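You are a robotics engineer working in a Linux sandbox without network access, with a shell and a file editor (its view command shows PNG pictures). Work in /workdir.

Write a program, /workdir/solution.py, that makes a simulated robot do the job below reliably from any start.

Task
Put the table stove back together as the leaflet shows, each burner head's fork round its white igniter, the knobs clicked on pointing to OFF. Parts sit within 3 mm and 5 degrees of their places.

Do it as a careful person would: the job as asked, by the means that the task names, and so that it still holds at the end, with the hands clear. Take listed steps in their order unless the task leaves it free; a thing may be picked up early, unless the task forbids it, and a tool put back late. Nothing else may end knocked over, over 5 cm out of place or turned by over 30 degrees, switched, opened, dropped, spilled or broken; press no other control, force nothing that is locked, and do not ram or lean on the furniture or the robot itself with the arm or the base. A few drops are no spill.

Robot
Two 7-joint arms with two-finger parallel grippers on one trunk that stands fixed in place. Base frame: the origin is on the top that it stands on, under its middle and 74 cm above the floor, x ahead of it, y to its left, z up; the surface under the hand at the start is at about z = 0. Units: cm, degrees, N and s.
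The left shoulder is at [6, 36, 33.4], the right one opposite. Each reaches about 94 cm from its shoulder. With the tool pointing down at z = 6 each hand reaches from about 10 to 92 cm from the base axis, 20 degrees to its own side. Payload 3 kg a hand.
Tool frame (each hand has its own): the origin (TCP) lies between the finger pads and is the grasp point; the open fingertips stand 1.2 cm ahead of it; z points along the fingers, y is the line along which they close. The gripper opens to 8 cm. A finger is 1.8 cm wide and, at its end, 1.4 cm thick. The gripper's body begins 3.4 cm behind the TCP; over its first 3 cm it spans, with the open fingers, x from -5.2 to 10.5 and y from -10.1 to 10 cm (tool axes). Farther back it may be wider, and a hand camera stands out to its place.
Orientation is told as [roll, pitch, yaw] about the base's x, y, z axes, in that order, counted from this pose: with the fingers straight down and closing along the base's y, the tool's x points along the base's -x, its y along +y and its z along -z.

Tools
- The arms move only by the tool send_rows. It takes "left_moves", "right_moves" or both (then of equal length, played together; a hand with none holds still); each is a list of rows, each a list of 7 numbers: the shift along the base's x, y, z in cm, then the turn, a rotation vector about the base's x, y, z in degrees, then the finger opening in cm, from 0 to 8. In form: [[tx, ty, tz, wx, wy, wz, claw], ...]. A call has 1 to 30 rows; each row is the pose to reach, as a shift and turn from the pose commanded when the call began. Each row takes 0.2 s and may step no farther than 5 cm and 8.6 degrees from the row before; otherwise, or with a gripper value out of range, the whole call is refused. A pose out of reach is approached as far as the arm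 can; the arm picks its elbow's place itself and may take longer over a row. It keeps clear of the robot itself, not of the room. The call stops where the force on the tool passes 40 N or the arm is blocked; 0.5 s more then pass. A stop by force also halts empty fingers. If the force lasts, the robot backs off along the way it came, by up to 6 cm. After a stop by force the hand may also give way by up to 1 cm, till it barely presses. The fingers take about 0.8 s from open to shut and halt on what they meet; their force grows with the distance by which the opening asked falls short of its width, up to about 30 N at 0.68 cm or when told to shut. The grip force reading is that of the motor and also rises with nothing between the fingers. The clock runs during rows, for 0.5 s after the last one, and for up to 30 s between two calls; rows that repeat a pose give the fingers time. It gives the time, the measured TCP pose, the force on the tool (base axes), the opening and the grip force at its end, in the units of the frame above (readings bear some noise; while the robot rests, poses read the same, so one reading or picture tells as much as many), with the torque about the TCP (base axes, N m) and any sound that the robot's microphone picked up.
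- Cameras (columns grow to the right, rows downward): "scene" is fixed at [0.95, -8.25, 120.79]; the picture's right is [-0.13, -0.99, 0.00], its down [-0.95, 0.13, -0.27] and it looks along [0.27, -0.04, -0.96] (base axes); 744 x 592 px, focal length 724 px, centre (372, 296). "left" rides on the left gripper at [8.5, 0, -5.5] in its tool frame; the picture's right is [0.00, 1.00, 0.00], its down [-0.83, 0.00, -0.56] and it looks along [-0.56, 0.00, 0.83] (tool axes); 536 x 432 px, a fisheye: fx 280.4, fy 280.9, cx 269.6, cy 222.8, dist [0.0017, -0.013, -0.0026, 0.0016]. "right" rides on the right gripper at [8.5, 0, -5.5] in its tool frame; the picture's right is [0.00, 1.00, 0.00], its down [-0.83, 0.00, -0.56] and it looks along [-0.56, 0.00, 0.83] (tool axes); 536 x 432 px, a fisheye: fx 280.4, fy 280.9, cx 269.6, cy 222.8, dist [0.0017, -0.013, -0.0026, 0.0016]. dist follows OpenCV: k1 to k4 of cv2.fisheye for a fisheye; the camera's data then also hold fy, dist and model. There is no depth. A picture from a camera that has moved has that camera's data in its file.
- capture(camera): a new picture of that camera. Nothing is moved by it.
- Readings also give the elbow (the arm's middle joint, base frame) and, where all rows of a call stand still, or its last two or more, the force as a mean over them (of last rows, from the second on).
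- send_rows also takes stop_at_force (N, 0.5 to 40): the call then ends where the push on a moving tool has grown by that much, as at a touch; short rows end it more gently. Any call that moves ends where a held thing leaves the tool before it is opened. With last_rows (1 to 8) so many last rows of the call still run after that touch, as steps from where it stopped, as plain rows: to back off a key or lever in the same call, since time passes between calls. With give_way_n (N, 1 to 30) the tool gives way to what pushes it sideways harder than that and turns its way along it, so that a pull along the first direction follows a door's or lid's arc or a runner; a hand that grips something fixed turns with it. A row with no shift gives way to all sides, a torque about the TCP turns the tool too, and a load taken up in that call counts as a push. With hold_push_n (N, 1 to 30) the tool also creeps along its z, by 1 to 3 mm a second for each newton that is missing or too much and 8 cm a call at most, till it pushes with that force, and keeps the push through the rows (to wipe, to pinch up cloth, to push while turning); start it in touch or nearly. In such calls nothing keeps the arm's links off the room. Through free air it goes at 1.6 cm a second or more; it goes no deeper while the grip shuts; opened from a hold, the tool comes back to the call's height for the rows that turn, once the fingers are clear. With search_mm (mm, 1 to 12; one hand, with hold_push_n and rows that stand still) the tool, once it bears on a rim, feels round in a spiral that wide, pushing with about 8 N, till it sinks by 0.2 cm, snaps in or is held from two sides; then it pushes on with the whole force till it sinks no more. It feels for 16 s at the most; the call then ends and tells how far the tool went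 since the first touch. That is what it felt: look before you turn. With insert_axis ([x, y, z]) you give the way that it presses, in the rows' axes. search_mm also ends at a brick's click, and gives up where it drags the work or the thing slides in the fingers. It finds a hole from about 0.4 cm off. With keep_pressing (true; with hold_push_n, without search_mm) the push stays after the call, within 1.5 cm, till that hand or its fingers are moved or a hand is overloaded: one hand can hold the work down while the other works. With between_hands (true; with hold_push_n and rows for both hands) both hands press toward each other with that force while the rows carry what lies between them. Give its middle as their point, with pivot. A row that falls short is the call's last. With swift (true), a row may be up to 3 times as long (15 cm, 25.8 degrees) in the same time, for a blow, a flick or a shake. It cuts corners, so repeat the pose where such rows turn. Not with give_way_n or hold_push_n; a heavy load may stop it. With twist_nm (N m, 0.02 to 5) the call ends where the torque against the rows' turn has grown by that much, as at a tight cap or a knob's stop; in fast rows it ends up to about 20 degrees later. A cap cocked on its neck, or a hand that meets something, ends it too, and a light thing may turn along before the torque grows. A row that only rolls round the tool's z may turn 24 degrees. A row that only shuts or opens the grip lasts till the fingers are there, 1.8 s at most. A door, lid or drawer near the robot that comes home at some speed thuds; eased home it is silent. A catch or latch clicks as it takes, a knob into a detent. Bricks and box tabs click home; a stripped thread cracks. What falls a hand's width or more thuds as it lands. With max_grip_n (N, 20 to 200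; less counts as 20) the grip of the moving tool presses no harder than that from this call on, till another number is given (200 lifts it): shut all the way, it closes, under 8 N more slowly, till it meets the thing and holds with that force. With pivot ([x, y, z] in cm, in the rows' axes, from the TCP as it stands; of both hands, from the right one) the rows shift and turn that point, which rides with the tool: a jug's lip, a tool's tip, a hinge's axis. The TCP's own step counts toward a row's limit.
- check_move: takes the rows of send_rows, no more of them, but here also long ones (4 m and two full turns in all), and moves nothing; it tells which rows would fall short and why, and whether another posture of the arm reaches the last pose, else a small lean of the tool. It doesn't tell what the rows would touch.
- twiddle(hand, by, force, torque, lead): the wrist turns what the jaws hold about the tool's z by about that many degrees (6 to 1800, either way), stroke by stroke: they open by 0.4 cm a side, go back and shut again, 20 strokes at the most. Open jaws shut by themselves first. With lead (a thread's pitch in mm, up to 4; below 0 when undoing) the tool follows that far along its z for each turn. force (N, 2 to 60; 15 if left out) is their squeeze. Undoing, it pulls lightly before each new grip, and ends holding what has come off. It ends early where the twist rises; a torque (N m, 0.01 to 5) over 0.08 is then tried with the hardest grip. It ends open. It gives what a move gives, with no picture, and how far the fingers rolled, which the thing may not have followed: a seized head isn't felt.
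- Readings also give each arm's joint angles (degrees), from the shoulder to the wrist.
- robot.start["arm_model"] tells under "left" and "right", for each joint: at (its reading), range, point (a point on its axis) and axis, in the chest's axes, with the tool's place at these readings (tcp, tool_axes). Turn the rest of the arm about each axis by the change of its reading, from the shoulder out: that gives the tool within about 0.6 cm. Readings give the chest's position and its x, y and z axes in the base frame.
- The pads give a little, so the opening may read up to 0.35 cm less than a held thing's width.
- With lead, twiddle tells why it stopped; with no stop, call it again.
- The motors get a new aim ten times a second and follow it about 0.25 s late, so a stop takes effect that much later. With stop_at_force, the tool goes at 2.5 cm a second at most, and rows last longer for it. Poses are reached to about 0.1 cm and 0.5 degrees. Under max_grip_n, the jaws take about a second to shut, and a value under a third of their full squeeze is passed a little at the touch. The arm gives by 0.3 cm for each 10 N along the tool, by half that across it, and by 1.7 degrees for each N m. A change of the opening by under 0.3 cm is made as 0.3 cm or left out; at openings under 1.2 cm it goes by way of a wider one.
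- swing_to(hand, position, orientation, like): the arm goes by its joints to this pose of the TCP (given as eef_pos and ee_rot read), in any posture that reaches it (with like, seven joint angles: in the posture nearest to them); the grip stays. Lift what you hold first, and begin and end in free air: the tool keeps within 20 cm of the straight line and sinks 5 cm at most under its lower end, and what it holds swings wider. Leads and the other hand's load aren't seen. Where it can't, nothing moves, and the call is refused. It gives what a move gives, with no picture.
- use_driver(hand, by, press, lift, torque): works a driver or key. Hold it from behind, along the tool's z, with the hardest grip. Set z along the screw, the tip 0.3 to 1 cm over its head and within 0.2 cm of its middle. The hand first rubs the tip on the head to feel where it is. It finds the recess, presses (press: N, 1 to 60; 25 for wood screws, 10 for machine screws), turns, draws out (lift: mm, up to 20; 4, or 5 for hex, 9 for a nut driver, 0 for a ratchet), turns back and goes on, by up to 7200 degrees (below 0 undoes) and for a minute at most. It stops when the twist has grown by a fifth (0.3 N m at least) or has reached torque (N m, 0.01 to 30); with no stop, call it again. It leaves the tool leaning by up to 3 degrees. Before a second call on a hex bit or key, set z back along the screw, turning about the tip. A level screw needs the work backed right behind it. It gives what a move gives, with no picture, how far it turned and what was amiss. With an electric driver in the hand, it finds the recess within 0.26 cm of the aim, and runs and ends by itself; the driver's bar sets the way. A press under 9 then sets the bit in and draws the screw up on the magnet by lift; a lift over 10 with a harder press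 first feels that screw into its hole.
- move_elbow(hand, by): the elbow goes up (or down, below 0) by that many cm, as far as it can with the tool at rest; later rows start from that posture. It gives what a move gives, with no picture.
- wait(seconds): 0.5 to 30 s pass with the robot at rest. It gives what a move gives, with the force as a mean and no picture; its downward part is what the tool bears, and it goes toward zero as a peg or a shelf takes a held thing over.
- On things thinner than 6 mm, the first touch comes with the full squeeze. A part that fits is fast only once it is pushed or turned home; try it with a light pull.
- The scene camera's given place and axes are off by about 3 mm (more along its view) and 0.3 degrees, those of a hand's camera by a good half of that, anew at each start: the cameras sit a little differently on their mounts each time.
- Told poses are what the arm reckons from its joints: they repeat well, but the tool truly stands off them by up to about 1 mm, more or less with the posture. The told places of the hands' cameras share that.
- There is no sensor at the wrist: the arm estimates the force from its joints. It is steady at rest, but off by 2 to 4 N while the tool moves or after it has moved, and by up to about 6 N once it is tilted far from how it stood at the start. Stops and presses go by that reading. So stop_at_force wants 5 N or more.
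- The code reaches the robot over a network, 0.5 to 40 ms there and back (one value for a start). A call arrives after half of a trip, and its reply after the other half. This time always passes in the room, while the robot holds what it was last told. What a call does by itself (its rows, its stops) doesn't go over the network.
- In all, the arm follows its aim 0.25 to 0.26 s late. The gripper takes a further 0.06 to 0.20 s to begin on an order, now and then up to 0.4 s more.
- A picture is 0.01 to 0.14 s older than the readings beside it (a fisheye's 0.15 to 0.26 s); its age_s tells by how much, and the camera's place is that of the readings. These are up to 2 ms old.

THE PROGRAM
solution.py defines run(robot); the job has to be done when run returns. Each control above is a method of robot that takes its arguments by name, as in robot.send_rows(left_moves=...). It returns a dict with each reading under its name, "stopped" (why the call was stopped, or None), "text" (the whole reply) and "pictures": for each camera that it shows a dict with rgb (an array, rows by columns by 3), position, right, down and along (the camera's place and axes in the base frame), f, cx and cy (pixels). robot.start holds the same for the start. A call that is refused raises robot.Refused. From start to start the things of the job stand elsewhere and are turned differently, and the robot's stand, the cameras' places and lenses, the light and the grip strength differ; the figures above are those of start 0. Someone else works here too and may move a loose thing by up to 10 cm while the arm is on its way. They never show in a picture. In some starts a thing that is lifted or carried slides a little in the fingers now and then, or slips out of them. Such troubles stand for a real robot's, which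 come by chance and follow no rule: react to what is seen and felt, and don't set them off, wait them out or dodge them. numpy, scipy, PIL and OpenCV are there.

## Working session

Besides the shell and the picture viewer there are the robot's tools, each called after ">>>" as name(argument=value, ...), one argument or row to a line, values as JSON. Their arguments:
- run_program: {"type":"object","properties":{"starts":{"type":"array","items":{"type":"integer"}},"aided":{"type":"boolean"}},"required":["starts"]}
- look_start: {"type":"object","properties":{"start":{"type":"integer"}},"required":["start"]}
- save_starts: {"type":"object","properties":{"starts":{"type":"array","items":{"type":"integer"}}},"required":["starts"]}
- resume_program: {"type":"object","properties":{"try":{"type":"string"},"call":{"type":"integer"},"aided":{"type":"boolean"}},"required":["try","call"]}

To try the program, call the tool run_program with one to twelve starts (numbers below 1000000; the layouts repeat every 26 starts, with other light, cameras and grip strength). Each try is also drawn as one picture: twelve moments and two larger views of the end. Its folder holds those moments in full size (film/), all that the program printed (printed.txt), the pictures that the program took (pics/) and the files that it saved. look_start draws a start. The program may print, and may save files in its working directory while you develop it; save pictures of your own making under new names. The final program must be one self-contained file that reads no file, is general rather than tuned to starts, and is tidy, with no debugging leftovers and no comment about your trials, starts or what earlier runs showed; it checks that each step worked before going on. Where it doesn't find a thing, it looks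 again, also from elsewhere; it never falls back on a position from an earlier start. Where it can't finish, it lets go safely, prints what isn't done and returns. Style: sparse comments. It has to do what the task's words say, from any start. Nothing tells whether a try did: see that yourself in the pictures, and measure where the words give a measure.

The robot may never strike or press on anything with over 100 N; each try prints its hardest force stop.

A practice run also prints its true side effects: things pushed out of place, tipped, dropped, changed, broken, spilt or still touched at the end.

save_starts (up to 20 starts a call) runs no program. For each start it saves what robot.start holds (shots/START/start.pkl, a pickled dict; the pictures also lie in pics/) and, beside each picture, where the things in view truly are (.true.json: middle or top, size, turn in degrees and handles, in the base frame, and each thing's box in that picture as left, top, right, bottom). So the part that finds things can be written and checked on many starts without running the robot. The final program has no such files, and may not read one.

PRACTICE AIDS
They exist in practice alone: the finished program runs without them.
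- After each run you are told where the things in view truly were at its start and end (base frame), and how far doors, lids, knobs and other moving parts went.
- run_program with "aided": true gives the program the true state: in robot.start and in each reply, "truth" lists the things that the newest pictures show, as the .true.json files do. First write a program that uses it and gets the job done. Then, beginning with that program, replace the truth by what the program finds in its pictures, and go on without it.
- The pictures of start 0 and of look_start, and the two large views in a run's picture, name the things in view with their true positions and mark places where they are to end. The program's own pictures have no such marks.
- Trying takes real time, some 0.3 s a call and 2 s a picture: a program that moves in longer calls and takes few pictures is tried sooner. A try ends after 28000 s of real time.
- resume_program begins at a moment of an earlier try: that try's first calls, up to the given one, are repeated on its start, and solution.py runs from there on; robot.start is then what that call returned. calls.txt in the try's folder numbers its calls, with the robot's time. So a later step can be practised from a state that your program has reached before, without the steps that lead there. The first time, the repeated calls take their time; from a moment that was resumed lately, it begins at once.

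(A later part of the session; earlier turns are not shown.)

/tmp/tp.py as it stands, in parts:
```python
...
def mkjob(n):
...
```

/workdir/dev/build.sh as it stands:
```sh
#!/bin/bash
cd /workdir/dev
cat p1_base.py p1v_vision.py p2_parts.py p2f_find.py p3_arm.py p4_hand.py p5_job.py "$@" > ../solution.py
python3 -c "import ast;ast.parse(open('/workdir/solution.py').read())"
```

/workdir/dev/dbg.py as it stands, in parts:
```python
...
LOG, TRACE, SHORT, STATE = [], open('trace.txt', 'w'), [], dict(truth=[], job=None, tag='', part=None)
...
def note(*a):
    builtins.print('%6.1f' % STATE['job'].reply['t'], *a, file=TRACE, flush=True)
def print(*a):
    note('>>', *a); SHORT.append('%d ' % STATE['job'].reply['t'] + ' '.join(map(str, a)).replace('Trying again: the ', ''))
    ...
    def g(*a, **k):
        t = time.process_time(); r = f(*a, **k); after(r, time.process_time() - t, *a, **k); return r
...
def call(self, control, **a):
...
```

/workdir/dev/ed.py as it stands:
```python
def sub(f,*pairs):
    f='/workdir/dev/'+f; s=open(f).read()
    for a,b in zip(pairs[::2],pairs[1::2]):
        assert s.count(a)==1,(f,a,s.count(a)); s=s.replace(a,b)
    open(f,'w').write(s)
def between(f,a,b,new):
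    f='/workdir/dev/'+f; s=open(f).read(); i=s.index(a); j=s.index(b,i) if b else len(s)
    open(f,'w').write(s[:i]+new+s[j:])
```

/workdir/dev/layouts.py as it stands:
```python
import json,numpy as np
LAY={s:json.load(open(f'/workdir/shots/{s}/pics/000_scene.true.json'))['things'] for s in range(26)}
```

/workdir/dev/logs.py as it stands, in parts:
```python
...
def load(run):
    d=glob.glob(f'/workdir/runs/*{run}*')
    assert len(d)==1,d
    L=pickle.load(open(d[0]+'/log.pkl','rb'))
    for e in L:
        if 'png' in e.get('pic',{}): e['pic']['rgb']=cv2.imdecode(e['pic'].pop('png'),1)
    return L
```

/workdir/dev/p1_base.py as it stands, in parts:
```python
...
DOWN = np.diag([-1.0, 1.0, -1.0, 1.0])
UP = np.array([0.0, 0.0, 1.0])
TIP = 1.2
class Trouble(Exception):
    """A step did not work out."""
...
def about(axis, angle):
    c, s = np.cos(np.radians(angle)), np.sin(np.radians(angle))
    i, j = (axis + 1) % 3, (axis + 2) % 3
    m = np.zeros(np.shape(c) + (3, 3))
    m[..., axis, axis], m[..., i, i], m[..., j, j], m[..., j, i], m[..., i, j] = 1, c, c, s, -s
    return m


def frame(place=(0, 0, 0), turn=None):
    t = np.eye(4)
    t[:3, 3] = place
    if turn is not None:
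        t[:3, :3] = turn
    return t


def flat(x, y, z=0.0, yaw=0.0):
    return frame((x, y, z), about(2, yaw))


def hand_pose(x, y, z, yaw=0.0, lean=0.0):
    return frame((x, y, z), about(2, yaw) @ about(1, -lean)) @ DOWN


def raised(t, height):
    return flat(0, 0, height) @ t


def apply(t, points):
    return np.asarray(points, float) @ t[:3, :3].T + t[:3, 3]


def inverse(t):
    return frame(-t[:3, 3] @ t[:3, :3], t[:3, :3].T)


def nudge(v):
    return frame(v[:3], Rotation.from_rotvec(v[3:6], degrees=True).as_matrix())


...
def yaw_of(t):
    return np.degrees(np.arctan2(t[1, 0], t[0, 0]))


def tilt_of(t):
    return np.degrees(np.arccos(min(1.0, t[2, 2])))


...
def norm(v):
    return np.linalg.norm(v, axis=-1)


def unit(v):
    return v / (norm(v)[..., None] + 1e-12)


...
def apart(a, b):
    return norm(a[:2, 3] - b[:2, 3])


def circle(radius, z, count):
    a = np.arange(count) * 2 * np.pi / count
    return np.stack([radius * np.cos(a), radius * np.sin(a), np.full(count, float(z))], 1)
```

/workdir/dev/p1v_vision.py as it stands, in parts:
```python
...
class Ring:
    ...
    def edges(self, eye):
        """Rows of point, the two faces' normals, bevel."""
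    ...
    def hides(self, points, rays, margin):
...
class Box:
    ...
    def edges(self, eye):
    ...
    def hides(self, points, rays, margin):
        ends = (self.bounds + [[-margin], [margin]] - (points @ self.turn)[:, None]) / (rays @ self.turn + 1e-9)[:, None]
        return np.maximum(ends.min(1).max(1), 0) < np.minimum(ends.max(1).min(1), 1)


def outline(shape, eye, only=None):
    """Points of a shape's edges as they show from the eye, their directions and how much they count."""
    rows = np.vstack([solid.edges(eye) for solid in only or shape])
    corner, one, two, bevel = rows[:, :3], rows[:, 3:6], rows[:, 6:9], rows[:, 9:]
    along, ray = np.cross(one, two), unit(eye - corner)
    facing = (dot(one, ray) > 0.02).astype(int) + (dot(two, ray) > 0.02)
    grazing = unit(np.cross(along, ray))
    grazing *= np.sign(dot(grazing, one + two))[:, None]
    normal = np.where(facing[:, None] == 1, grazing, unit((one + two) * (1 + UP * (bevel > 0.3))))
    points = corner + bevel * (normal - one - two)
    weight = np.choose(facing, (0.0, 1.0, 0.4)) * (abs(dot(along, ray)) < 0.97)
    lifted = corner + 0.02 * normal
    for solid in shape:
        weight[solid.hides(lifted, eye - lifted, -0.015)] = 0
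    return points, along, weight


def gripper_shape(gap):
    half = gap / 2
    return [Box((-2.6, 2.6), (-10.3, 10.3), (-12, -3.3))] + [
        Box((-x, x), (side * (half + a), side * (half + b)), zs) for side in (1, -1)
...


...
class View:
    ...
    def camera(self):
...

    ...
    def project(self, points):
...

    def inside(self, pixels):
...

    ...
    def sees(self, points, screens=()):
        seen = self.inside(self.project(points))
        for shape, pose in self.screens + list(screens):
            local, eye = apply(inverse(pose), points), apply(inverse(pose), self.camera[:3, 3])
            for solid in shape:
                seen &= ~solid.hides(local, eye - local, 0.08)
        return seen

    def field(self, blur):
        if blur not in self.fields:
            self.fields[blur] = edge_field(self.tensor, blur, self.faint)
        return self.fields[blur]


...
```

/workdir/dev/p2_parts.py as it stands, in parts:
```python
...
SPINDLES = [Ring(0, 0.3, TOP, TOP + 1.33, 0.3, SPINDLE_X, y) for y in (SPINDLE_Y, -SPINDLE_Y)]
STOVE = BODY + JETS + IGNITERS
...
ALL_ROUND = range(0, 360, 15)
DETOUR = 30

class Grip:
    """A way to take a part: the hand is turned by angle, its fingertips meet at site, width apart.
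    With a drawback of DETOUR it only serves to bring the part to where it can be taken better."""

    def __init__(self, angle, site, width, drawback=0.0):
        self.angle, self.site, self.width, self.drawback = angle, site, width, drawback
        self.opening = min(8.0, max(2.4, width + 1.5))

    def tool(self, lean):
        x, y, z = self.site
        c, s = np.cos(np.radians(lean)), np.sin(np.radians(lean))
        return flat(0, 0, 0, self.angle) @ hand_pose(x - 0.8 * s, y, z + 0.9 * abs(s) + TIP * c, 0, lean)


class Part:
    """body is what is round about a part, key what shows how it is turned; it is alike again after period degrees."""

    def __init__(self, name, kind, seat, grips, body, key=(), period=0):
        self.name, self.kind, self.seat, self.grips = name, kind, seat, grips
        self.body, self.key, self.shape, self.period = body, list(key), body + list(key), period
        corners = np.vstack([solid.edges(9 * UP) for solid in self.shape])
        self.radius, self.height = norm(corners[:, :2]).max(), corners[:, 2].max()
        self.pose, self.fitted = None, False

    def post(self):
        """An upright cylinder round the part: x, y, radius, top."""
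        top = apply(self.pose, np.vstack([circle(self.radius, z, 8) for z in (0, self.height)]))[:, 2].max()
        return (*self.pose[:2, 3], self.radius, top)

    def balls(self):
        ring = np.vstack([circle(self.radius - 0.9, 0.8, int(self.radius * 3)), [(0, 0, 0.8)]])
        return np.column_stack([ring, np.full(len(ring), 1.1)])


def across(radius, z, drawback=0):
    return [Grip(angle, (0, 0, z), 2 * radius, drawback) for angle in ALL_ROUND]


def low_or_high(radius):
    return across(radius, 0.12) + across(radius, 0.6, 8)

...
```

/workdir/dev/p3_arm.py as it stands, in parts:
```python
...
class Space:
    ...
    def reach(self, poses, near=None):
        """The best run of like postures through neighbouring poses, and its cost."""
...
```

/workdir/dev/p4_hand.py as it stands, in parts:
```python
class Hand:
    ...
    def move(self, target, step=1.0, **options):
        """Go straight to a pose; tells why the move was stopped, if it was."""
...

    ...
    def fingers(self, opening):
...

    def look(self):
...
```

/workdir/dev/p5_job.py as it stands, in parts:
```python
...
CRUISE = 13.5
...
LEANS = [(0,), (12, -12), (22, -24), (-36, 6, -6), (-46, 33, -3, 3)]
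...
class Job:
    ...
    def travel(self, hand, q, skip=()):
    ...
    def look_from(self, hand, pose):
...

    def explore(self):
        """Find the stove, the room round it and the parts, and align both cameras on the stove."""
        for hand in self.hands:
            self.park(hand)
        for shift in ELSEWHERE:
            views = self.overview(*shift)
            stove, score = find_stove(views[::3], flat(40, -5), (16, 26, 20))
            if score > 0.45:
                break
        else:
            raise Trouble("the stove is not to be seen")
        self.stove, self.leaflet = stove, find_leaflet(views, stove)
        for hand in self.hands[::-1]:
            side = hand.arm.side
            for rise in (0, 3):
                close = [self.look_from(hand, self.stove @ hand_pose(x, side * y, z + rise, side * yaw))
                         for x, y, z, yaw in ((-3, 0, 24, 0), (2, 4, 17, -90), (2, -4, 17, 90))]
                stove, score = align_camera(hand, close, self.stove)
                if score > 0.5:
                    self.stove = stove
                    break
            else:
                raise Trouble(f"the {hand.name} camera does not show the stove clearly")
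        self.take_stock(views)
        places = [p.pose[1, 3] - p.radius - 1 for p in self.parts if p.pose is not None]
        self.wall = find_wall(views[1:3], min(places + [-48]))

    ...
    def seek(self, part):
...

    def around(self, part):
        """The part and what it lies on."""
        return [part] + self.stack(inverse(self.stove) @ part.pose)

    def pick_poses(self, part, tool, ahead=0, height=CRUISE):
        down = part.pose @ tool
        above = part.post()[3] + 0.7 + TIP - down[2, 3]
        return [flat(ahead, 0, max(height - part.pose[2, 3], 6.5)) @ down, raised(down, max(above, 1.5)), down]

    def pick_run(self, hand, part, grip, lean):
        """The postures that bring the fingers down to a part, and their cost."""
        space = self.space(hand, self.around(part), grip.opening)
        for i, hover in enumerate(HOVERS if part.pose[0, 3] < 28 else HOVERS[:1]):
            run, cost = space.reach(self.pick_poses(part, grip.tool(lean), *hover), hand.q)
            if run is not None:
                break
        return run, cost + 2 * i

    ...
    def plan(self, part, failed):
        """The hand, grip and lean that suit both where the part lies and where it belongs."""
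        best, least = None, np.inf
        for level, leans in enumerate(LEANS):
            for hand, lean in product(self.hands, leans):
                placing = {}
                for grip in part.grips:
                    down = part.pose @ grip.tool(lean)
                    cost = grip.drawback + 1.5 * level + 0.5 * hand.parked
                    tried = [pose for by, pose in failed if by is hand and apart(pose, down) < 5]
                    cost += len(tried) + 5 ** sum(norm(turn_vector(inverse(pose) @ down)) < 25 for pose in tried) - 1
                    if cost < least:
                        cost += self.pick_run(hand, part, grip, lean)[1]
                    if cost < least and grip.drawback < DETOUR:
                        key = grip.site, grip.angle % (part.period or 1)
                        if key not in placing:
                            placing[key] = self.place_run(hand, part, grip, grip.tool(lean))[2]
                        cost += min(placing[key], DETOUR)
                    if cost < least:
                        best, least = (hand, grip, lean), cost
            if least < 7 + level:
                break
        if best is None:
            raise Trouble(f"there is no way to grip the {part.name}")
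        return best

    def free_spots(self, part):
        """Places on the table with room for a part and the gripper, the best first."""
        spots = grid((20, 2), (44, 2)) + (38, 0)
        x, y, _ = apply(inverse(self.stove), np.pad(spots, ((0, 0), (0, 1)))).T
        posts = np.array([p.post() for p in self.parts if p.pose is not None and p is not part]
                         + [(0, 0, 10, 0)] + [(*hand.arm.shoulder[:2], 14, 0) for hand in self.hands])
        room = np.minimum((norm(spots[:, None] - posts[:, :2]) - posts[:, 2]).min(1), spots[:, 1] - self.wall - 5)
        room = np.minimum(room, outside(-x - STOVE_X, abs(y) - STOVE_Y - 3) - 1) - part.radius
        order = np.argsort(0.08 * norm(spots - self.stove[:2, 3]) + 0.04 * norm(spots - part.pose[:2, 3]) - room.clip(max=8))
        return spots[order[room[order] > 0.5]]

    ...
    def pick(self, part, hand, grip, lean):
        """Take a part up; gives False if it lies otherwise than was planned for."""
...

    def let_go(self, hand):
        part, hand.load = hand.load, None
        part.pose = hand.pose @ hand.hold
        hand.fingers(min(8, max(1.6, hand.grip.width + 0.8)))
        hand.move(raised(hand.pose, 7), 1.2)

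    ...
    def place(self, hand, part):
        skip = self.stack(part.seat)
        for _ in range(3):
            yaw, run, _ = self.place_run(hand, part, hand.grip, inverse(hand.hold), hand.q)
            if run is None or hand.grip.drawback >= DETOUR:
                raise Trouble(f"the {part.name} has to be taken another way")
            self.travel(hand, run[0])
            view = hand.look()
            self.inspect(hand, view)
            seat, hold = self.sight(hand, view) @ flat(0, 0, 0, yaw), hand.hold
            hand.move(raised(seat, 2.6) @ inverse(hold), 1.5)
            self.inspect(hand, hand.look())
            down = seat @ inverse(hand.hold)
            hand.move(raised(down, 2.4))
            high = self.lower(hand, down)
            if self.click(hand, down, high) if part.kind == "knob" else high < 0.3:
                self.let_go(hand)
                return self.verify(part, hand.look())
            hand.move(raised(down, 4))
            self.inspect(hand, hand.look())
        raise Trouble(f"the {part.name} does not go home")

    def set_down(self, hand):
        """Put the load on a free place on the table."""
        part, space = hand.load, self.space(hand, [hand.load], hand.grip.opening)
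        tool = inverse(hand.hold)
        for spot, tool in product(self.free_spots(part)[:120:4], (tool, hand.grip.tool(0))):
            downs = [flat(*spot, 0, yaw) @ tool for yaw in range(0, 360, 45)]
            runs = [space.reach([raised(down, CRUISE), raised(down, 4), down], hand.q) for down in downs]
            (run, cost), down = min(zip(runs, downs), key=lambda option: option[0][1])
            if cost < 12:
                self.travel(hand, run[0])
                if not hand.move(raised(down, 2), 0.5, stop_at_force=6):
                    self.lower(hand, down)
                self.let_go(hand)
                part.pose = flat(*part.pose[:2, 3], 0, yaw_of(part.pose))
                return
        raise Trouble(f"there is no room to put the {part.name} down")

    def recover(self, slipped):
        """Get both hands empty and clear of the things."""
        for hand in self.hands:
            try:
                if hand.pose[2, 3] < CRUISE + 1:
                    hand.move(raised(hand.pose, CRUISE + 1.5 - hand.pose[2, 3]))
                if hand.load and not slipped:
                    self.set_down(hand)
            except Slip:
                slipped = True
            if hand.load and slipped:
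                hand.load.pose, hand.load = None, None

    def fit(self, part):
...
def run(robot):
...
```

View /tmp/m.png

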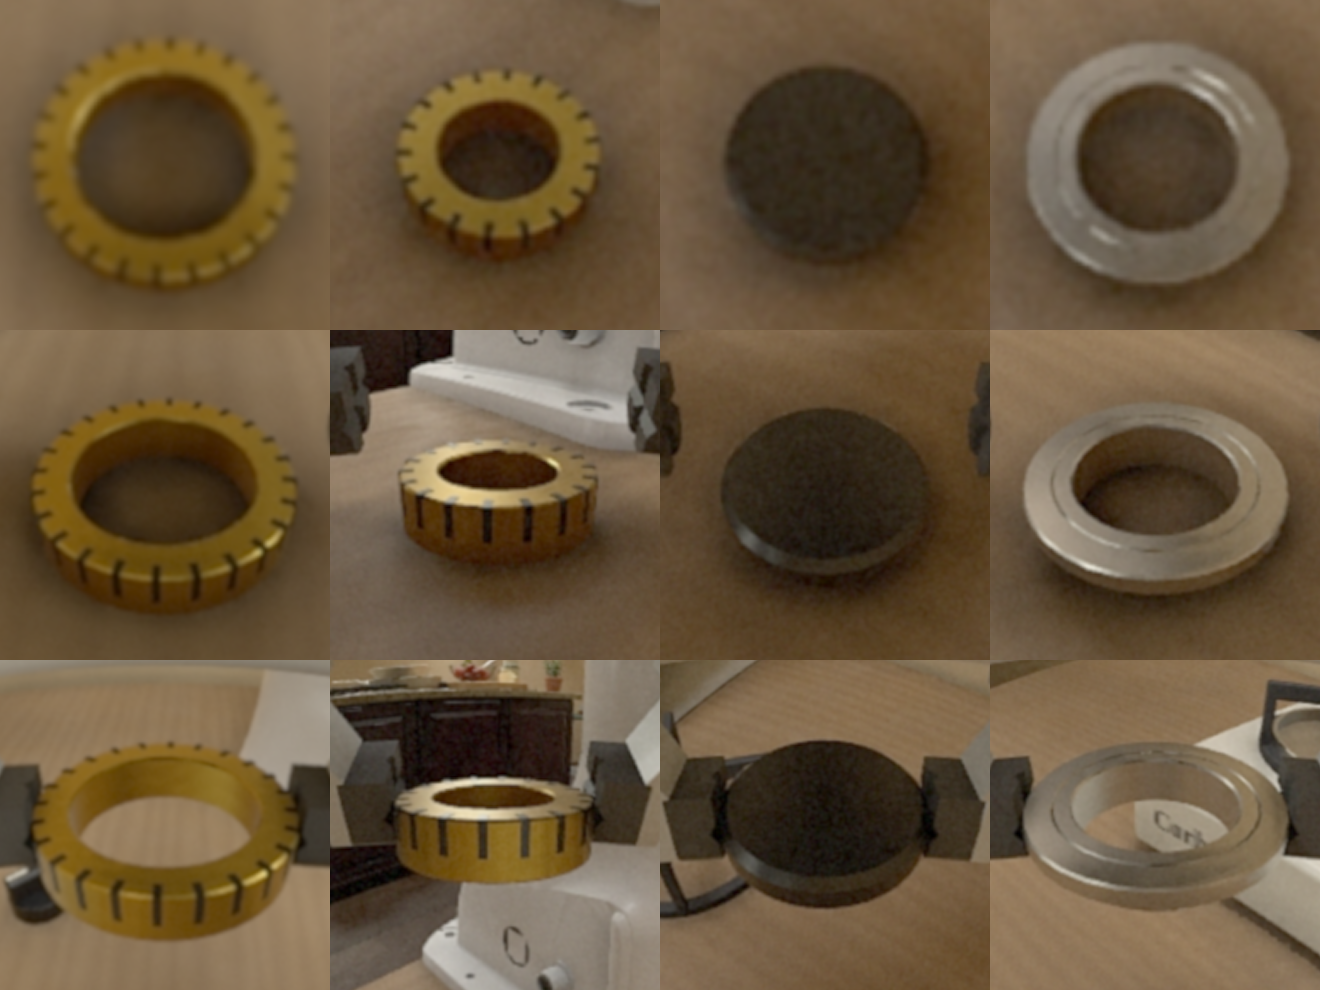

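```bash
cd /workdir/dev && cp -r /workdir/dev /tmp/dev_bak1 && python3 - <<'E'
from ed import *
between('p2_parts.py','class Grip:','def across(','''class Grip:
    """A way to take a part: the hand is turned by angle, its fingertips meet at site, width apart.
    With a drawback of DETOUR it only serves to bring the part to where it can be taken better."""

    def __init__(self, angle, site, width, drawback=0.0, base=np.eye(4)):
        self.angle, self.site, self.width, self.drawback, self.base = angle, site, width, drawback, base
        self.opening = min(8.0, max(2.4, width + 1.5))

    def tool(self, lean):
        x, y, z = self.site
        c, s = np.cos(np.radians(lean)), np.sin(np.radians(lean))
        return self.base @ flat(0, 0, 0, self.angle) @ hand_pose(x - 0.8 * s, y, z + 0.9 * abs(s) + TIP * c, 0, lean)


class Part:
    """body is what is round about a part, key what shows how it is turned; it is alike again after period degrees.
    fell tells where it was last dropped, if it was."""

    def __init__(self, name, kind, seat, grips, body, key=(), period=0):
        self.name, self.kind, self.seat, self.grips = name, kind, seat, grips
        self.body, self.key, self.shape, self.period = body, list(key), body + list(key), period
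        self.corners = corners(self.shape)
        self.radius, self.height = norm(self.corners[:, :2]).max(), self.corners[:, 2].max()
        self.rim = max(body, key=lambda ring: ring.outer)
        self.middle = flat(0, 0, (self.rim.bottom + self.rim.top) / 2)
        self.pose, self.fitted, self.fell = None, False, None

    def bottom(self, pose):
        return apply(pose, self.corners)[:, 2].min()

    def post(self):
        """An upright cylinder round the part: x, y, radius, top."""
        points, middle = apply(self.pose, self.corners), (self.pose @ self.middle)[:2, 3]
        return (*middle, norm(points[:, :2] - middle).max(), points[:, 2].max())

    def balls(self):
        ring = np.vstack([circle(self.radius - 0.9, 0.8, int(self.radius * 3)), [(0, 0, 0.8)]])
        return np.column_stack([ring, np.full(len(ring), 1.1)])

    def righting_grips(self):
        """Grips across a small part that lies on its side or upside down."""
        if tilt_of(self.pose) < 25 or self.rim.outer > 3.5:
            return []
        (x, y, z), axis = (self.pose @ self.middle)[:3, 3], self.pose[:3, 2]
        level = flat(x, y, max(self.bottom(self.pose), z - 1), np.degrees(np.arctan2(axis[1], axis[0])))
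        return [Grip(angle, (0, 0, 0.12), 2 * self.rim.outer, DETOUR, inverse(self.pose) @ level) for angle in ALL_ROUND
                if abs(about(2, angle)[:, 1] @ level[:3, :3].T @ axis) < 0.2]


''')
sub('p1v_vision.py','''def outline(shape''','''def corners(shape):
    return np.vstack([solid.edges(30 * UP) for solid in shape])[:, :3]


def blocked(points, ends, things, margin):
    """Which of the lines from the points to their ends pass through one of the things (shape and pose)."""
    hit = np.zeros(len(points), bool)
    for shape, pose in things:
        start, end = apply(inverse(pose), points), apply(inverse(pose), ends)
        for solid in shape:
            hit |= solid.hides(start, end - start, margin)
    return hit


def outline(shape''')
between('p1v_vision.py','''        seen = self.inside(self.project(points))''','''    def field(''','''        hidden = blocked(points, self.camera[:3, 3], self.screens + list(screens), 0.08)
        return self.inside(self.project(points)) & ~hidden

''')
between('p5_job.py','    def around(self','    def pick_poses','''    def around(self, part):
        """The part and what it lies on or against."""
        x, y, radius, _ = part.post()
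        posts = {p: p.post() for p in self.parts if p.pose is not None}
        return [p for p, post in posts.items() if np.hypot(post[0] - x, post[1] - y) < post[2] + radius - 0.3]

    def gets_at(self, part, grip, lean, around):
        """Whether the open gripper can come straight down on a part."""
        points = apply(part.pose @ grip.tool(lean), corners(gripper_shape(grip.opening - 0.5)))
        things = [(p.shape, p.pose) for p in around] + [(STOVE + SPINDLES, self.stove)]
        return points[:, 2].min() > -0.05 and not blocked(points, points + 9 * UP, things, -0.08).any()

''')
sub('p5_job.py','''        space = self.space(hand, self.around(part), grip.opening)
''','''        around = self.around(part)
        if not self.gets_at(part, grip, lean, around):
            return None, np.inf
        space = self.space(hand, around, grip.opening)
''','''        best, least = None, np.inf
''','''        best, least, grips = None, np.inf, part.grips + part.righting_grips()
''','for grip in part.grips:','for grip in grips:',
'''                    if cost < least:
                        cost += self.pick_run''','''                    if cost < least and grip.drawback >= DETOUR:
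                        cost += self.release(hand, part, grip.tool(lean))[0] / 4
                    if cost < least:
                        cost += self.pick_run''',
'''    def free_spots(''','''    def release(self, hand, part, tool):
        """The cost of the best pose to let a part go in, and that pose: upright, or tipped so that it falls upright."""
        balls, options = hand.arm.links[6], [(np.inf, np.eye(4))]
        for tip in range(-75, 76, 5):
            pose = nudge(np.append((0, 0, 0), tip * tool[:3, 1]))
            rest, clear = -part.bottom(pose), 0.6 - (apply(pose @ tool, balls[:, :3])[:, 2] - balls[:, 3]).min()
            if tilt_of(pose @ tool @ DOWN) < 89:
                options.append(((tip / 20) ** 4 + 10 * max(0, clear - rest), raised(pose, max(rest, clear))))
        return min(options, key=lambda option: option[0])

    def free_spots(''')
between('p5_job.py','    def set_down(','    def recover(','''    def set_down(self, hand):
        """Put the load on a free place on the table."""
        part, space = hand.load, self.space(hand, [hand.load], hand.grip.opening)
        pose = self.release(hand, part, inverse(hand.hold))[1]
        for limit, spot in product((8, 20), self.free_spots(part)[:120:4]):
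            downs = [flat(*spot, 0, yaw) @ pose @ inverse(hand.hold) for yaw in range(0, 360, 30)]
            runs = [space.reach([raised(down, CRUISE), raised(down, 4), down], hand.q) for down in downs]
            (run, cost), down = min(zip(runs, downs), key=lambda option: option[0][1])
            if cost < limit:
                self.travel(hand, run[0])
                self.travel(hand, run[1])
                hand.move(raised(down, -0.3), 0.3, stop_at_force=6)
                self.let_go(hand, hand.grip.opening)
                if tilt_of(pose) > 12 or part.bottom(part.pose) > 1:
                    part.pose, part.fell = None, part.post()[:2]
                else:
                    part.pose = flat(*part.pose[:2, 3], 0, yaw_of(part.pose))
                return
        raise Trouble(f"there is no room to put the {part.name} down")

''')
sub('p5_job.py','def let_go(self, hand):','def let_go(self, hand, opening):','hand.fingers(min(8, max(1.6, hand.grip.width + 0.8)))','hand.fingers(opening)',
'''                self.let_go(hand)
                return self.verify''','''                self.let_go(hand, max(1.6, hand.grip.width + 0.8))
                return self.verify''',
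'''    def explore(self):''','''    def look_round(self, place, height):
        """Pictures of a place from up to three sides."""
        sides = []
        for aside, hand in product((0, 7), self.hands):
            near = place + aside * unit(self.stove[:2, 3] - (14, 0) - place)
            poses = [flat(*near, height + aside / 2, yaw) @ hand_pose(-2, 0, 0) for yaw in range(0, 360, 30)]
            poses = [pose for pose in poses if self.space(hand, (), 8).reach([pose])[1] < 12]
            sides.append((min(len(poses), 8) - aside / 2 + 0.5 * (not hand.parked), hand, poses))
        _, hand, poses = max(sides, key=lambda option: option[0])
        return [self.look_from(hand, pose) for pose in poses[::-(-len(poses) // 3) or 1]] or [hand.look()]

    def explore(self):''')
E
(python3 /tmp/tp.py 20 3 0 1 > /tmp/a.txt &  python3 /tmp/tp.py 21 24 17 5 > /tmp/b.txt; wait); cat /tmp/a.txt /tmp/b.txt; python3 -c "
import pickle;L=pickle.load(open('/workdir/runs/014_start41/log.pkl','rb'))
print([t for e in L for t in e['truth'] if t['tilt']>10][-1])"
```

```text
20 102s lpan[22. 41.] r l-12 d0 4/1; lhead[30. 58.] l l0 d0 7/0; shead[ 25. -40.] l l-12 d0 5/1; lcrown[14. -7.] l l-12 d0 3/1; scrown[17. 24.] r l0 d8 12/1; cring[17.  3.] r l-12 d0 6/1; gknob[ 6. 11.] r l-36 d0 3/2
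3 70s shead[ 17. -44.] r l22 d2 25/2; lcrown[ 17. -26.] l l22 d0 6/0; scap[ 38. -58.] r l0 d0 7/0; gknob[ 25. -26.] l l0 d2 9/0
0 44s span[ 28. -51.] r l0 d0 7/1; lhead[38. 41.] l l0 d0 7/0; shead[ 57. -61.] r l12 d2 2/0; lcrown[ 45. -40.] r l-12 d0 2/0; scap[ 49. -30.] r l-12 d0 7/0; gknob[ 12. -12.] l l12 d0 5/0
1 39s lhead[29. 52.] l l0 d0 7/0; shead[ 37. -51.] r l-36 d0 4/2; scap[ 39. -43.] r l0 d0 7/0; cring[12. -7.] l l0 d0 6/0
21 86s span[ 38. -51.] r l0 d0 6/1; shead[ 46. -69.] r l12 d2 3/1; gknob[ 33. -40.] r l-6 d2 16/1; gknob[ 18. -41.] l l-46 d30 10/inf
24 65s span[ 33. -50.] r l0 d0 7/1; lcrown[ 21. -63.] r l0 d0 7/0; scap[ 36. -63.] r l-12 d0 2/0; gknob[ 23. -36.] l l0 d32 9/1
17 79s span[ 18. -27.] l l12 d0 3/0; lhead[25. 48.] l l22 d0 6/0; cring[12.  7.] r l0 d0 6/0; gknob[12. 16.] r l-12 d0 2/0; gknob[12. -4.] r l-24 d2 7/1
5 63s lpan[21. 34.] r l12 d0 4/0; lhead[17. 50.] l l-36 d0 6/2; shead[ 22. -48.] r l-46 d30 10/2; lcap[36. 46.] l l12 d0 5/0; scap[ 47. -50.] r l12 d0 6/0
{'name': 'large burner cap', 'centre': [50.3, 19.2, 7.1], 'size': [5.8, 5.8, 1.4], 'yaw': 71.0, 'tilt': 12, 'foot_top_z': [5.6, 8.5]}
```

```bash
cd /workdir/dev && cat > /tmp/tq.py <<'E'
exec(open('/tmp/tp.py').read().split("if __name__")[0])
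j=mkjob(21)
p=j.parts[-2]; g=p.grips[1]; g=[g for g in p.grips if g.site[2]==2.0]
for gg in g:
    pts=apply(p.pose@gg.tool(22),corners(gripper_shape(gg.opening-.5))); b=blocked(pts,pts+9*UP,[(STOVE,j.stove)],-.08); print(gg.angle,b.sum(),apply(inverse(p.pose@gg.tool(22)),pts[b])[:3], j.pick_run(j.hands[0],p,gg,22)[1])
for p in j.parts[:-1]:
    p.pose=flat(0,0); bad={}
    for lean in sum(LEANS,()):
        r=[(g.angle,round(g.site[2],1)) for g in p.grips if not j.gets_at(p,g,lean,[p])]
        if r: bad[lean]=r[:6]+[len(r)]
    print(p.name,len(p.grips),bad)
t=time.time(); j.gets_at(p,p.grips[0],0,[p]); print(time.time()-t, len(corners(gripper_shape(4))))
E
python3 /tmp/tq.py | cut -c1-600
```

```text
0 11 [[  1.9 -10.3  -3.3]
 [  2.3 -10.3  -3.3]
 [  2.6  -9.9  -3.3]] inf
180 9 [[ 1.9 10.3 -3.3]
 [ 2.3 10.3 -3.3]
 [ 2.6  8.2 -3.3]] inf
large drip pan 48 {}
small drip pan 48 {}
large burner head 36 {}
small burner head 36 {}
large flame crown 48 {}
small flame crown 48 {}
large burner cap 48 {}
small burner cap 48 {}
large pan support 8 {}
small pan support 8 {}
coffee pot ring 48 {}
gas knob 56 {}
0.0033354759216308594 676
```

```bash
cd /workdir/dev && python3 - <<'E'
from ed import *
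sub('p5_job.py','corners(gripper_shape(grip.opening - 0.5)))','corners(gripper_shape(grip.opening - 0.5)[1:]))','Whether the open gripper can','Whether the open fingers can')
E
cat > inj1.py <<'E'

# ======== data collection: drop parts on purpose
def true_centre(part, near):
    T = [t for t in STATE['truth'] if t['name'] == part.name]
    return min(T, key=lambda t: norm(np.array(t['centre'][:2]) - near)) if T else None
FLIP = frame(turn=about(1, 180))
def drop(job, part, rng):
    small = part.rim.outer < 3.5
    mode = rng.choice(['stove', 'stove', 'edge', 'part', 'flip', 'flip', 'tumble'] if small else ['stove', 'edge', 'part'])
    global LEANS
    keep = LEANS
    if mode == 'flip':
        LEANS = [(33,), (22,)]
        grips, part.grips = part.grips, [Grip(g.angle, g.site, g.width) for g in part.grips if g.site[:2] == (0, 0) and g.site[2] < 0.3]
    try:
        hand, grip, lean = job.plan(part, [])
    finally:
        LEANS = keep
        if mode == 'flip': part.grips = grips
    if not job.pick(part, hand, grip, lean): return
    if mode == 'flip':
        pose = job.release(hand, types.SimpleNamespace(bottom=lambda p: part.bottom(p @ FLIP)), FLIP @ inverse(hand.hold))[1] @ FLIP
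        job.release = lambda *a: (0, pose)
        try: job.set_down(hand)
        finally: del job.release
        at = np.array(part.fell)
    else:
        for _ in range(60):
            if mode == 'stove': at = apply(job.stove, (rng.uniform(-9, 7), rng.uniform(-17, 17), 0))[:2]
            elif mode == 'edge': at = apply(job.stove, [(-11 + rng.uniform(-2, 1), rng.uniform(-17, 17), 0), (rng.uniform(-9, 7), rng.choice([-1, 1]) * (19 + rng.uniform(-1, 2)), 0)][rng.integers(2)])[:2]
            elif mode == 'part':
                o = rng.choice([p for p in job.parts if p.pose is not None and p is not part]); at = o.pose[:2, 3] + rng.normal(size=2) * 0.5 * max(o.radius, part.radius)
            else: at = job.free_spots(part)[rng.integers(20)]
            pose = flat(*at, CRUISE, rng.uniform(0, 360)) @ nudge(np.append((0, 0, 0), inverse(hand.hold)[:3, 1] * (rng.uniform(-80, 80) if mode == 'tumble' else 0)))
            run, cost = job.space(hand).reach([pose @ inverse(hand.hold)], hand.q)
            if cost < 6: break
        job.travel(hand, run[0]); hand.load = None; hand.fingers(8); hand.call('wait', seconds=1)
    part.pose = None; part.fell = at
    STATE['part'] = ('far', part.name, mode, at)
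    job.look_round(at, 22)
    t = true_centre(part, at); note('DROP', mode, part.name, at, t); SHORT.append('%s %s %s' % (mode, part.name[0] + part.kind, t and (t['tilt'], t['centre'][2])))
    if t:
        part.pose = flat(*t['centre'][:2], t['foot_top_z'][1] - part.height)
        STATE['part'] = ('near', part.name, mode, at)
        job.look_round(np.array(t['centre'][:2]), max(t['foot_top_z'][1] + 8, 14 * (t['centre'][2] > 5)))
import types
def assemble(job):
    job.explore(); rng = np.random.default_rng(int(abs(job.robot.start['pictures']['scene']['position'][0]) * 1e4))
    k = rng.choice([0, 2, 4, 6, 8])
    for part in job.parts[:k]: job.fit(part)
    for part in rng.permutation(job.parts[k:]):
        try:
            if part.pose is None: job.seek(part)
            drop(job, part, rng)
        except Trouble as e:
            print(str(e)); job.recover(isinstance(e, Slip))
Job.assemble = assemble
E
./build.sh dbg.py inj1.py
```

```text
(no output)
```

>>> run_program(
  starts=[2,4,6,8],
  aided=true,
)

```text
start 2: the program ran to its end; ended at 704 s after 422 calls; force stops 1, the hardest at 42 N; side effects: none; picture: runs/019_start2/film.png
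truly, at the start (base frame, cm): table stove middle [41.8, 2.0, 4.0], turned -90.0 degrees; large drip pan middle [21.6, 34.4, 0.7], turned -126.0 degrees; large burner head middle [37.1, 54.4, 0.9], turned 49.0 degrees; large flame crown middle [14.6, -16.7, 0.6], turned -91.0 degrees; large burner cap middle [52.7, 48.4, 0.7], turned 17.0 degrees; large pan support middle [41.3, 32.9, 2.6], turned -89.0 degrees; small drip pan middle [31.9, -33.4, 0.7], turned -13.0 degrees; small burner head middle [43.6, -21.6, 0.9], turned 78.0 degrees; small flame crown middle [16.2, 12.8, 0.6], turned 117.0 degrees; small burner cap middle [57.9, -43.0, 0.7], turned 137.0 degrees; small pan support middle [61.0, -30.0, 2.6], turned 2.0 degrees; coffee pot ring middle [24.4, -7.4, 0.6], turned 87.0 degrees; gas knob middle [23.0, 10.3, 1.4], turned 58.0 degrees; gas knob middle [29.7, -22.6, 1.4], turned -57.0 degrees; leaflet middle [66.1, 6.0, 13.3], turned -88.0 degrees
truly, at the end (base frame, cm): table stove middle [41.8, 2.0, 4.0], turned -90.0 degrees; large drip pan middle [43.0, 11.7, 6.7], turned -90.0 degrees; large burner head middle [37.1, 54.4, 0.9], turned 49.0 degrees; large flame crown middle [17.9, 14.8, 0.6], turned 127.0 degrees; large burner cap middle [37.6, 29.5, 0.7], turned -102.0 degrees; large pan support middle [38.8, -31.8, 5.1], turned 5.0 degrees; small drip pan middle [43.0, -8.3, 6.7], turned -90.0 degrees; small burner head middle [43.7, -22.0, 0.9], turned 81.0 degrees; small flame crown middle [33.0, 11.2, 6.6], turned -22.0 degrees; small burner cap middle [57.4, -32.8, 0.7], turned 84.0 degrees; small pan support middle [38.9, -34.5, 2.6], turned -176.0 degrees; coffee pot ring middle [33.1, -9.6, 6.6], turned 97.0 degrees; gas knob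 middle [24.4, -14.3, 1.3], turned -139.0 degrees; gas knob middle [40.6, 3.6, 7.4], turned 59.0 degrees
stove cring (0, 6.6) | stove scrown (0, 6.6) | edge ssupport (180, 2.6) | stove lsupport (149, 5.1) | edge lcap (180, 0.7) | 447 there is no way to grip the small burner head | tumble gknob (130, 1.3) | 551 the small burner cap slipped out of the fingers | refused | refused | tumble lcrown (0, 0.6) | stove gknob (0, 7.4) | 704 the left arm was stopped on its way

start 4: the program ran to its end; ended at 612 s after 357 calls; force stops 0; side effects: none; picture: runs/019_start4/film.png
truly, at the start (base frame, cm): table stove middle [43.3, -0.3, 4.0], turned -88.0 degrees; large drip pan middle [21.2, 32.9, 0.7], turned -170.0 degrees; large burner head middle [47.2, 49.8, 0.9], turned 83.0 degrees; large flame crown middle [17.8, -18.6, 0.6], turned 62.0 degrees; large burner cap middle [58.6, 44.9, 0.7], turned -115.0 degrees; large pan support middle [46.2, 31.3, 2.6], turned 175.0 degrees; small drip pan middle [34.1, -31.7, 0.7], turned 6.0 degrees; small burner head middle [33.4, -43.9, 0.9], turned -4.0 degrees; small flame crown middle [17.1, 18.8, 0.6], turned 174.0 degrees; small burner cap middle [50.8, -49.0, 0.7], turned -62.0 degrees; small pan support middle [49.6, -33.9, 2.6], turned -12.0 degrees; coffee pot ring middle [19.1, 7.2, 0.6], turned -29.0 degrees; gas knob middle [15.6, -7.4, 1.4], turned -17.0 degrees; gas knob middle [26.1, -15.5, 1.4], turned -59.0 degrees; leaflet middle [67.6, 0.1, 13.3], turned -90.0 degrees
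truly, at the end (base frame, cm): table stove middle [43.3, -0.3, 4.0], turned -88.0 degrees; large drip pan middle [38.7, -40.7, 0.7], turned 161.0 degrees; large burner head middle [44.6, 13.7, 6.9], turned 142.0 degrees; large flame crown middle [17.7, -18.5, 0.6], turned 62.0 degrees; large burner cap middle [61.8, 36.4, 0.7], turned -119.0 degrees; large pan support middle [21.8, 12.0, 5.3], turned -116.0 degrees; small drip pan middle [23.7, -23.4, 1.3], turned 6.0 degrees; small burner head middle [40.5, -6.8, 6.9], turned -74.0 degrees; small flame crown middle [17.0, 18.9, 0.6], turned 173.0 degrees; small burner cap middle [45.6, -3.3, 6.7], turned -114.0 degrees; small pan support middle [18.8, 9.3, 2.6], turned 153.0 degrees; coffee pot ring middle [19.1, 7.2, 0.6], turned -29.0 degrees; gas knob middle [36.2, 47.9, 1.3], turned 67.0 degrees; gas knob middle [32.5, -2.2, 7.4], turned -106.0 degrees
99 the small drip pan slipped out of the fingers | edge gknob (0, 7.4) | flip gknob (130, 1.3) | 234 the large burner cap is no longer where it was | stove scap (0, 6.7) | stove shead (0, 6.9) | part ssupport (0, 2.6) | stove lhead (0, 6.9) | 500 the coffee pot ring is out of reach | 500 there is no way to grip the small flame crown | 519 the fingers did not get down to the large flame crown | 546 the large drip pan hangs askew | part lsupport (23, 5.3)

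start 6: the program ran to its end; ended at 834 s after 487 calls; force stops 0; side effects: none; picture: runs/019_start6/film.png
truly, at the start (base frame, cm): table stove middle [41.9, 2.7, 4.0], turned -93.0 degrees; large drip pan middle [29.0, 32.5, 0.7], turned -160.0 degrees; large burner head middle [31.6, 50.7, 0.9], turned -58.0 degrees; large flame crown middle [14.4, -8.3, 0.6], turned 76.0 degrees; large burner cap middle [49.7, 46.7, 0.7], turned -91.0 degrees; large pan support middle [46.9, 32.5, 2.6], turned -90.0 degrees; small drip pan middle [10.0, -19.5, 0.7], turned -176.0 degrees; small burner head middle [36.7, -44.5, 0.9], turned 126.0 degrees; small flame crown middle [22.5, 16.6, 0.6], turned 51.0 degrees; small burner cap middle [40.6, -27.9, 0.7], turned 31.0 degrees; small pan support middle [60.9, -28.7, 2.6], turned -97.0 degrees; coffee pot ring middle [12.5, 2.7, 0.6], turned -27.0 degrees; gas knob middle [25.0, -1.8, 1.4], turned 73.0 degrees; gas knob middle [25.5, -20.7, 1.4], turned -79.0 degrees; leaflet middle [66.1, 1.9, 13.3], turned -90.0 degrees
truly, at the end (base frame, cm): table stove middle [41.9, 2.7, 4.0], turned -93.0 degrees; large drip pan middle [43.7, 12.3, 6.7], turned -93.0 degrees; large burner head middle [44.4, 12.2, 7.2], turned -94.0 degrees; large flame crown middle [38.4, 25.9, 0.6], turned 22.0 degrees; large pan support middle [11.6, 8.6, 2.6], turned -71.0 degrees; small drip pan middle [42.7, -7.7, 6.7], turned -92.0 degrees; small burner head middle [43.3, -7.7, 7.2], turned -94.0 degrees; small flame crown middle [20.0, -6.0, 0.6], turned -178.0 degrees; small pan support middle [33.2, 25.0, 5.8], turned -77.0 degrees; coffee pot ring middle [12.3, 2.6, 0.6], turned -28.0 degrees;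 gas knob middle [28.0, 18.6, 1.6], turned 2.0 degrees; gas knob middle [39.1, -40.7, 1.8], turned -120.0 degrees; leaflet middle [66.1, 1.9, 13.3], turned -90.0 degrees
177 large burner head is no longer where it was. | refused | refused | refused | flip gknob (90, 1.8) | part lcap (0, 2.1) | 464 there is no way to grip the small burner cap | edge gknob (108, 1.6) | edge lsupport (171, 3.4) | 616 the fingers did not get down to the coffee pot ring | edge lcrown (180, 0.6) | tumble scrown (0, 0.6) | edge ssupport (36, 5.8)

start 8: the program ran to its end; ended at 706 s after 379 calls; force stops 1, the hardest at 45 N; side effects: none; picture: runs/019_start8/film.png
truly, at the start (base frame, cm): table stove middle [43.7, -9.3, 4.0], turned -90.0 degrees; large drip pan middle [9.7, 21.0, 0.7], turned 14.0 degrees; large burner head middle [28.6, 44.2, 0.9], turned 91.0 degrees; large flame crown middle [25.3, -6.0, 0.6], turned -29.0 degrees; large burner cap middle [55.1, 40.9, 0.7], turned -23.0 degrees; large pan support middle [43.3, 21.3, 2.6], turned -67.0 degrees; small drip pan middle [22.7, -39.6, 0.7], turned -69.0 degrees; small burner head middle [37.4, -38.4, 0.9], turned -19.0 degrees; small flame crown middle [8.8, -11.3, 0.6], turned -58.0 degrees; small burner cap middle [48.7, -51.6, 0.7], turned -166.0 degrees; small pan support middle [48.6, -40.9, 2.6], turned 1.0 degrees; coffee pot ring middle [23.2, 7.4, 0.6], turned 102.0 degrees; gas knob middle [17.4, -4.4, 1.4], turned 76.0 degrees; gas knob middle [11.1, -18.3, 1.4], turned 133.0 degrees; leaflet middle [67.4, -8.0, 13.3], turned -90.0 degrees
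truly, at the end (base frame, cm): table stove middle [43.7, -9.3, 4.0], turned -90.0 degrees; large drip pan middle [17.1, 22.6, 1.4], turned 76.0 degrees; large burner head middle [3.7, -11.4, 0.9], turned 134.0 degrees; large flame crown middle [25.4, -6.0, 0.6], turned -30.0 degrees; large burner cap middle [57.7, 37.2, 0.7], turned 113.0 degrees; large pan support middle [36.2, -10.0, 9.2], turned -130.0 degrees; small drip pan middle [33.3, 13.7, 3.8], turned -116.0 degrees; small burner head middle [37.4, -38.4, 0.9], turned -19.0 degrees; small flame crown middle [41.7, -3.3, 6.6], turned -70.0 degrees; small burner cap middle [26.2, 0.2, 0.7], turned -119.0 degrees; small pan support middle [18.3, -7.8, 4.0], turned -105.0 degrees; coffee pot ring middle [37.9, 4.0, 6.6], turned -124.0 degrees; gas knob middle [21.8, -2.8, 1.4], turned 79.0 degrees; gas knob middle [11.1, -18.3, 1.4], turned 133.0 degrees
stove scrown (0, 6.6) | part ssupport (14, 4.0) | edge span (38, 3.8) | flip lcap (180, 0.7) | 357 there is no way to grip the gas knob | part lhead (180, 0.9) | part scap (180, 0.7) | 517 the large flame crown is out of reach | stove cring (0, 6.6) | stove lsupport (5, 9.2) | 649 the small burner head is out of reach | 704 the large drip pan hangs askew | CRASH    self.set_down(hand)
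    ~~~~~~~~~~~~~^^^^^^
  File "solution.py", line 1368, in set_down
    self.travel(hand, run[0])
    ~~~~~~~~~~~^^^^^^^^^^^^^^
  File "solution.py", line 1027, in travel
    hand.swing(stop)
    ~~~~~~~~~~^^^^^^
  File "solution.py", line 963, in swing
    raise Trouble(f"the {self.name} arm was stopped on its way")
<run_path>.Trouble: the right arm was stopped on its way
```

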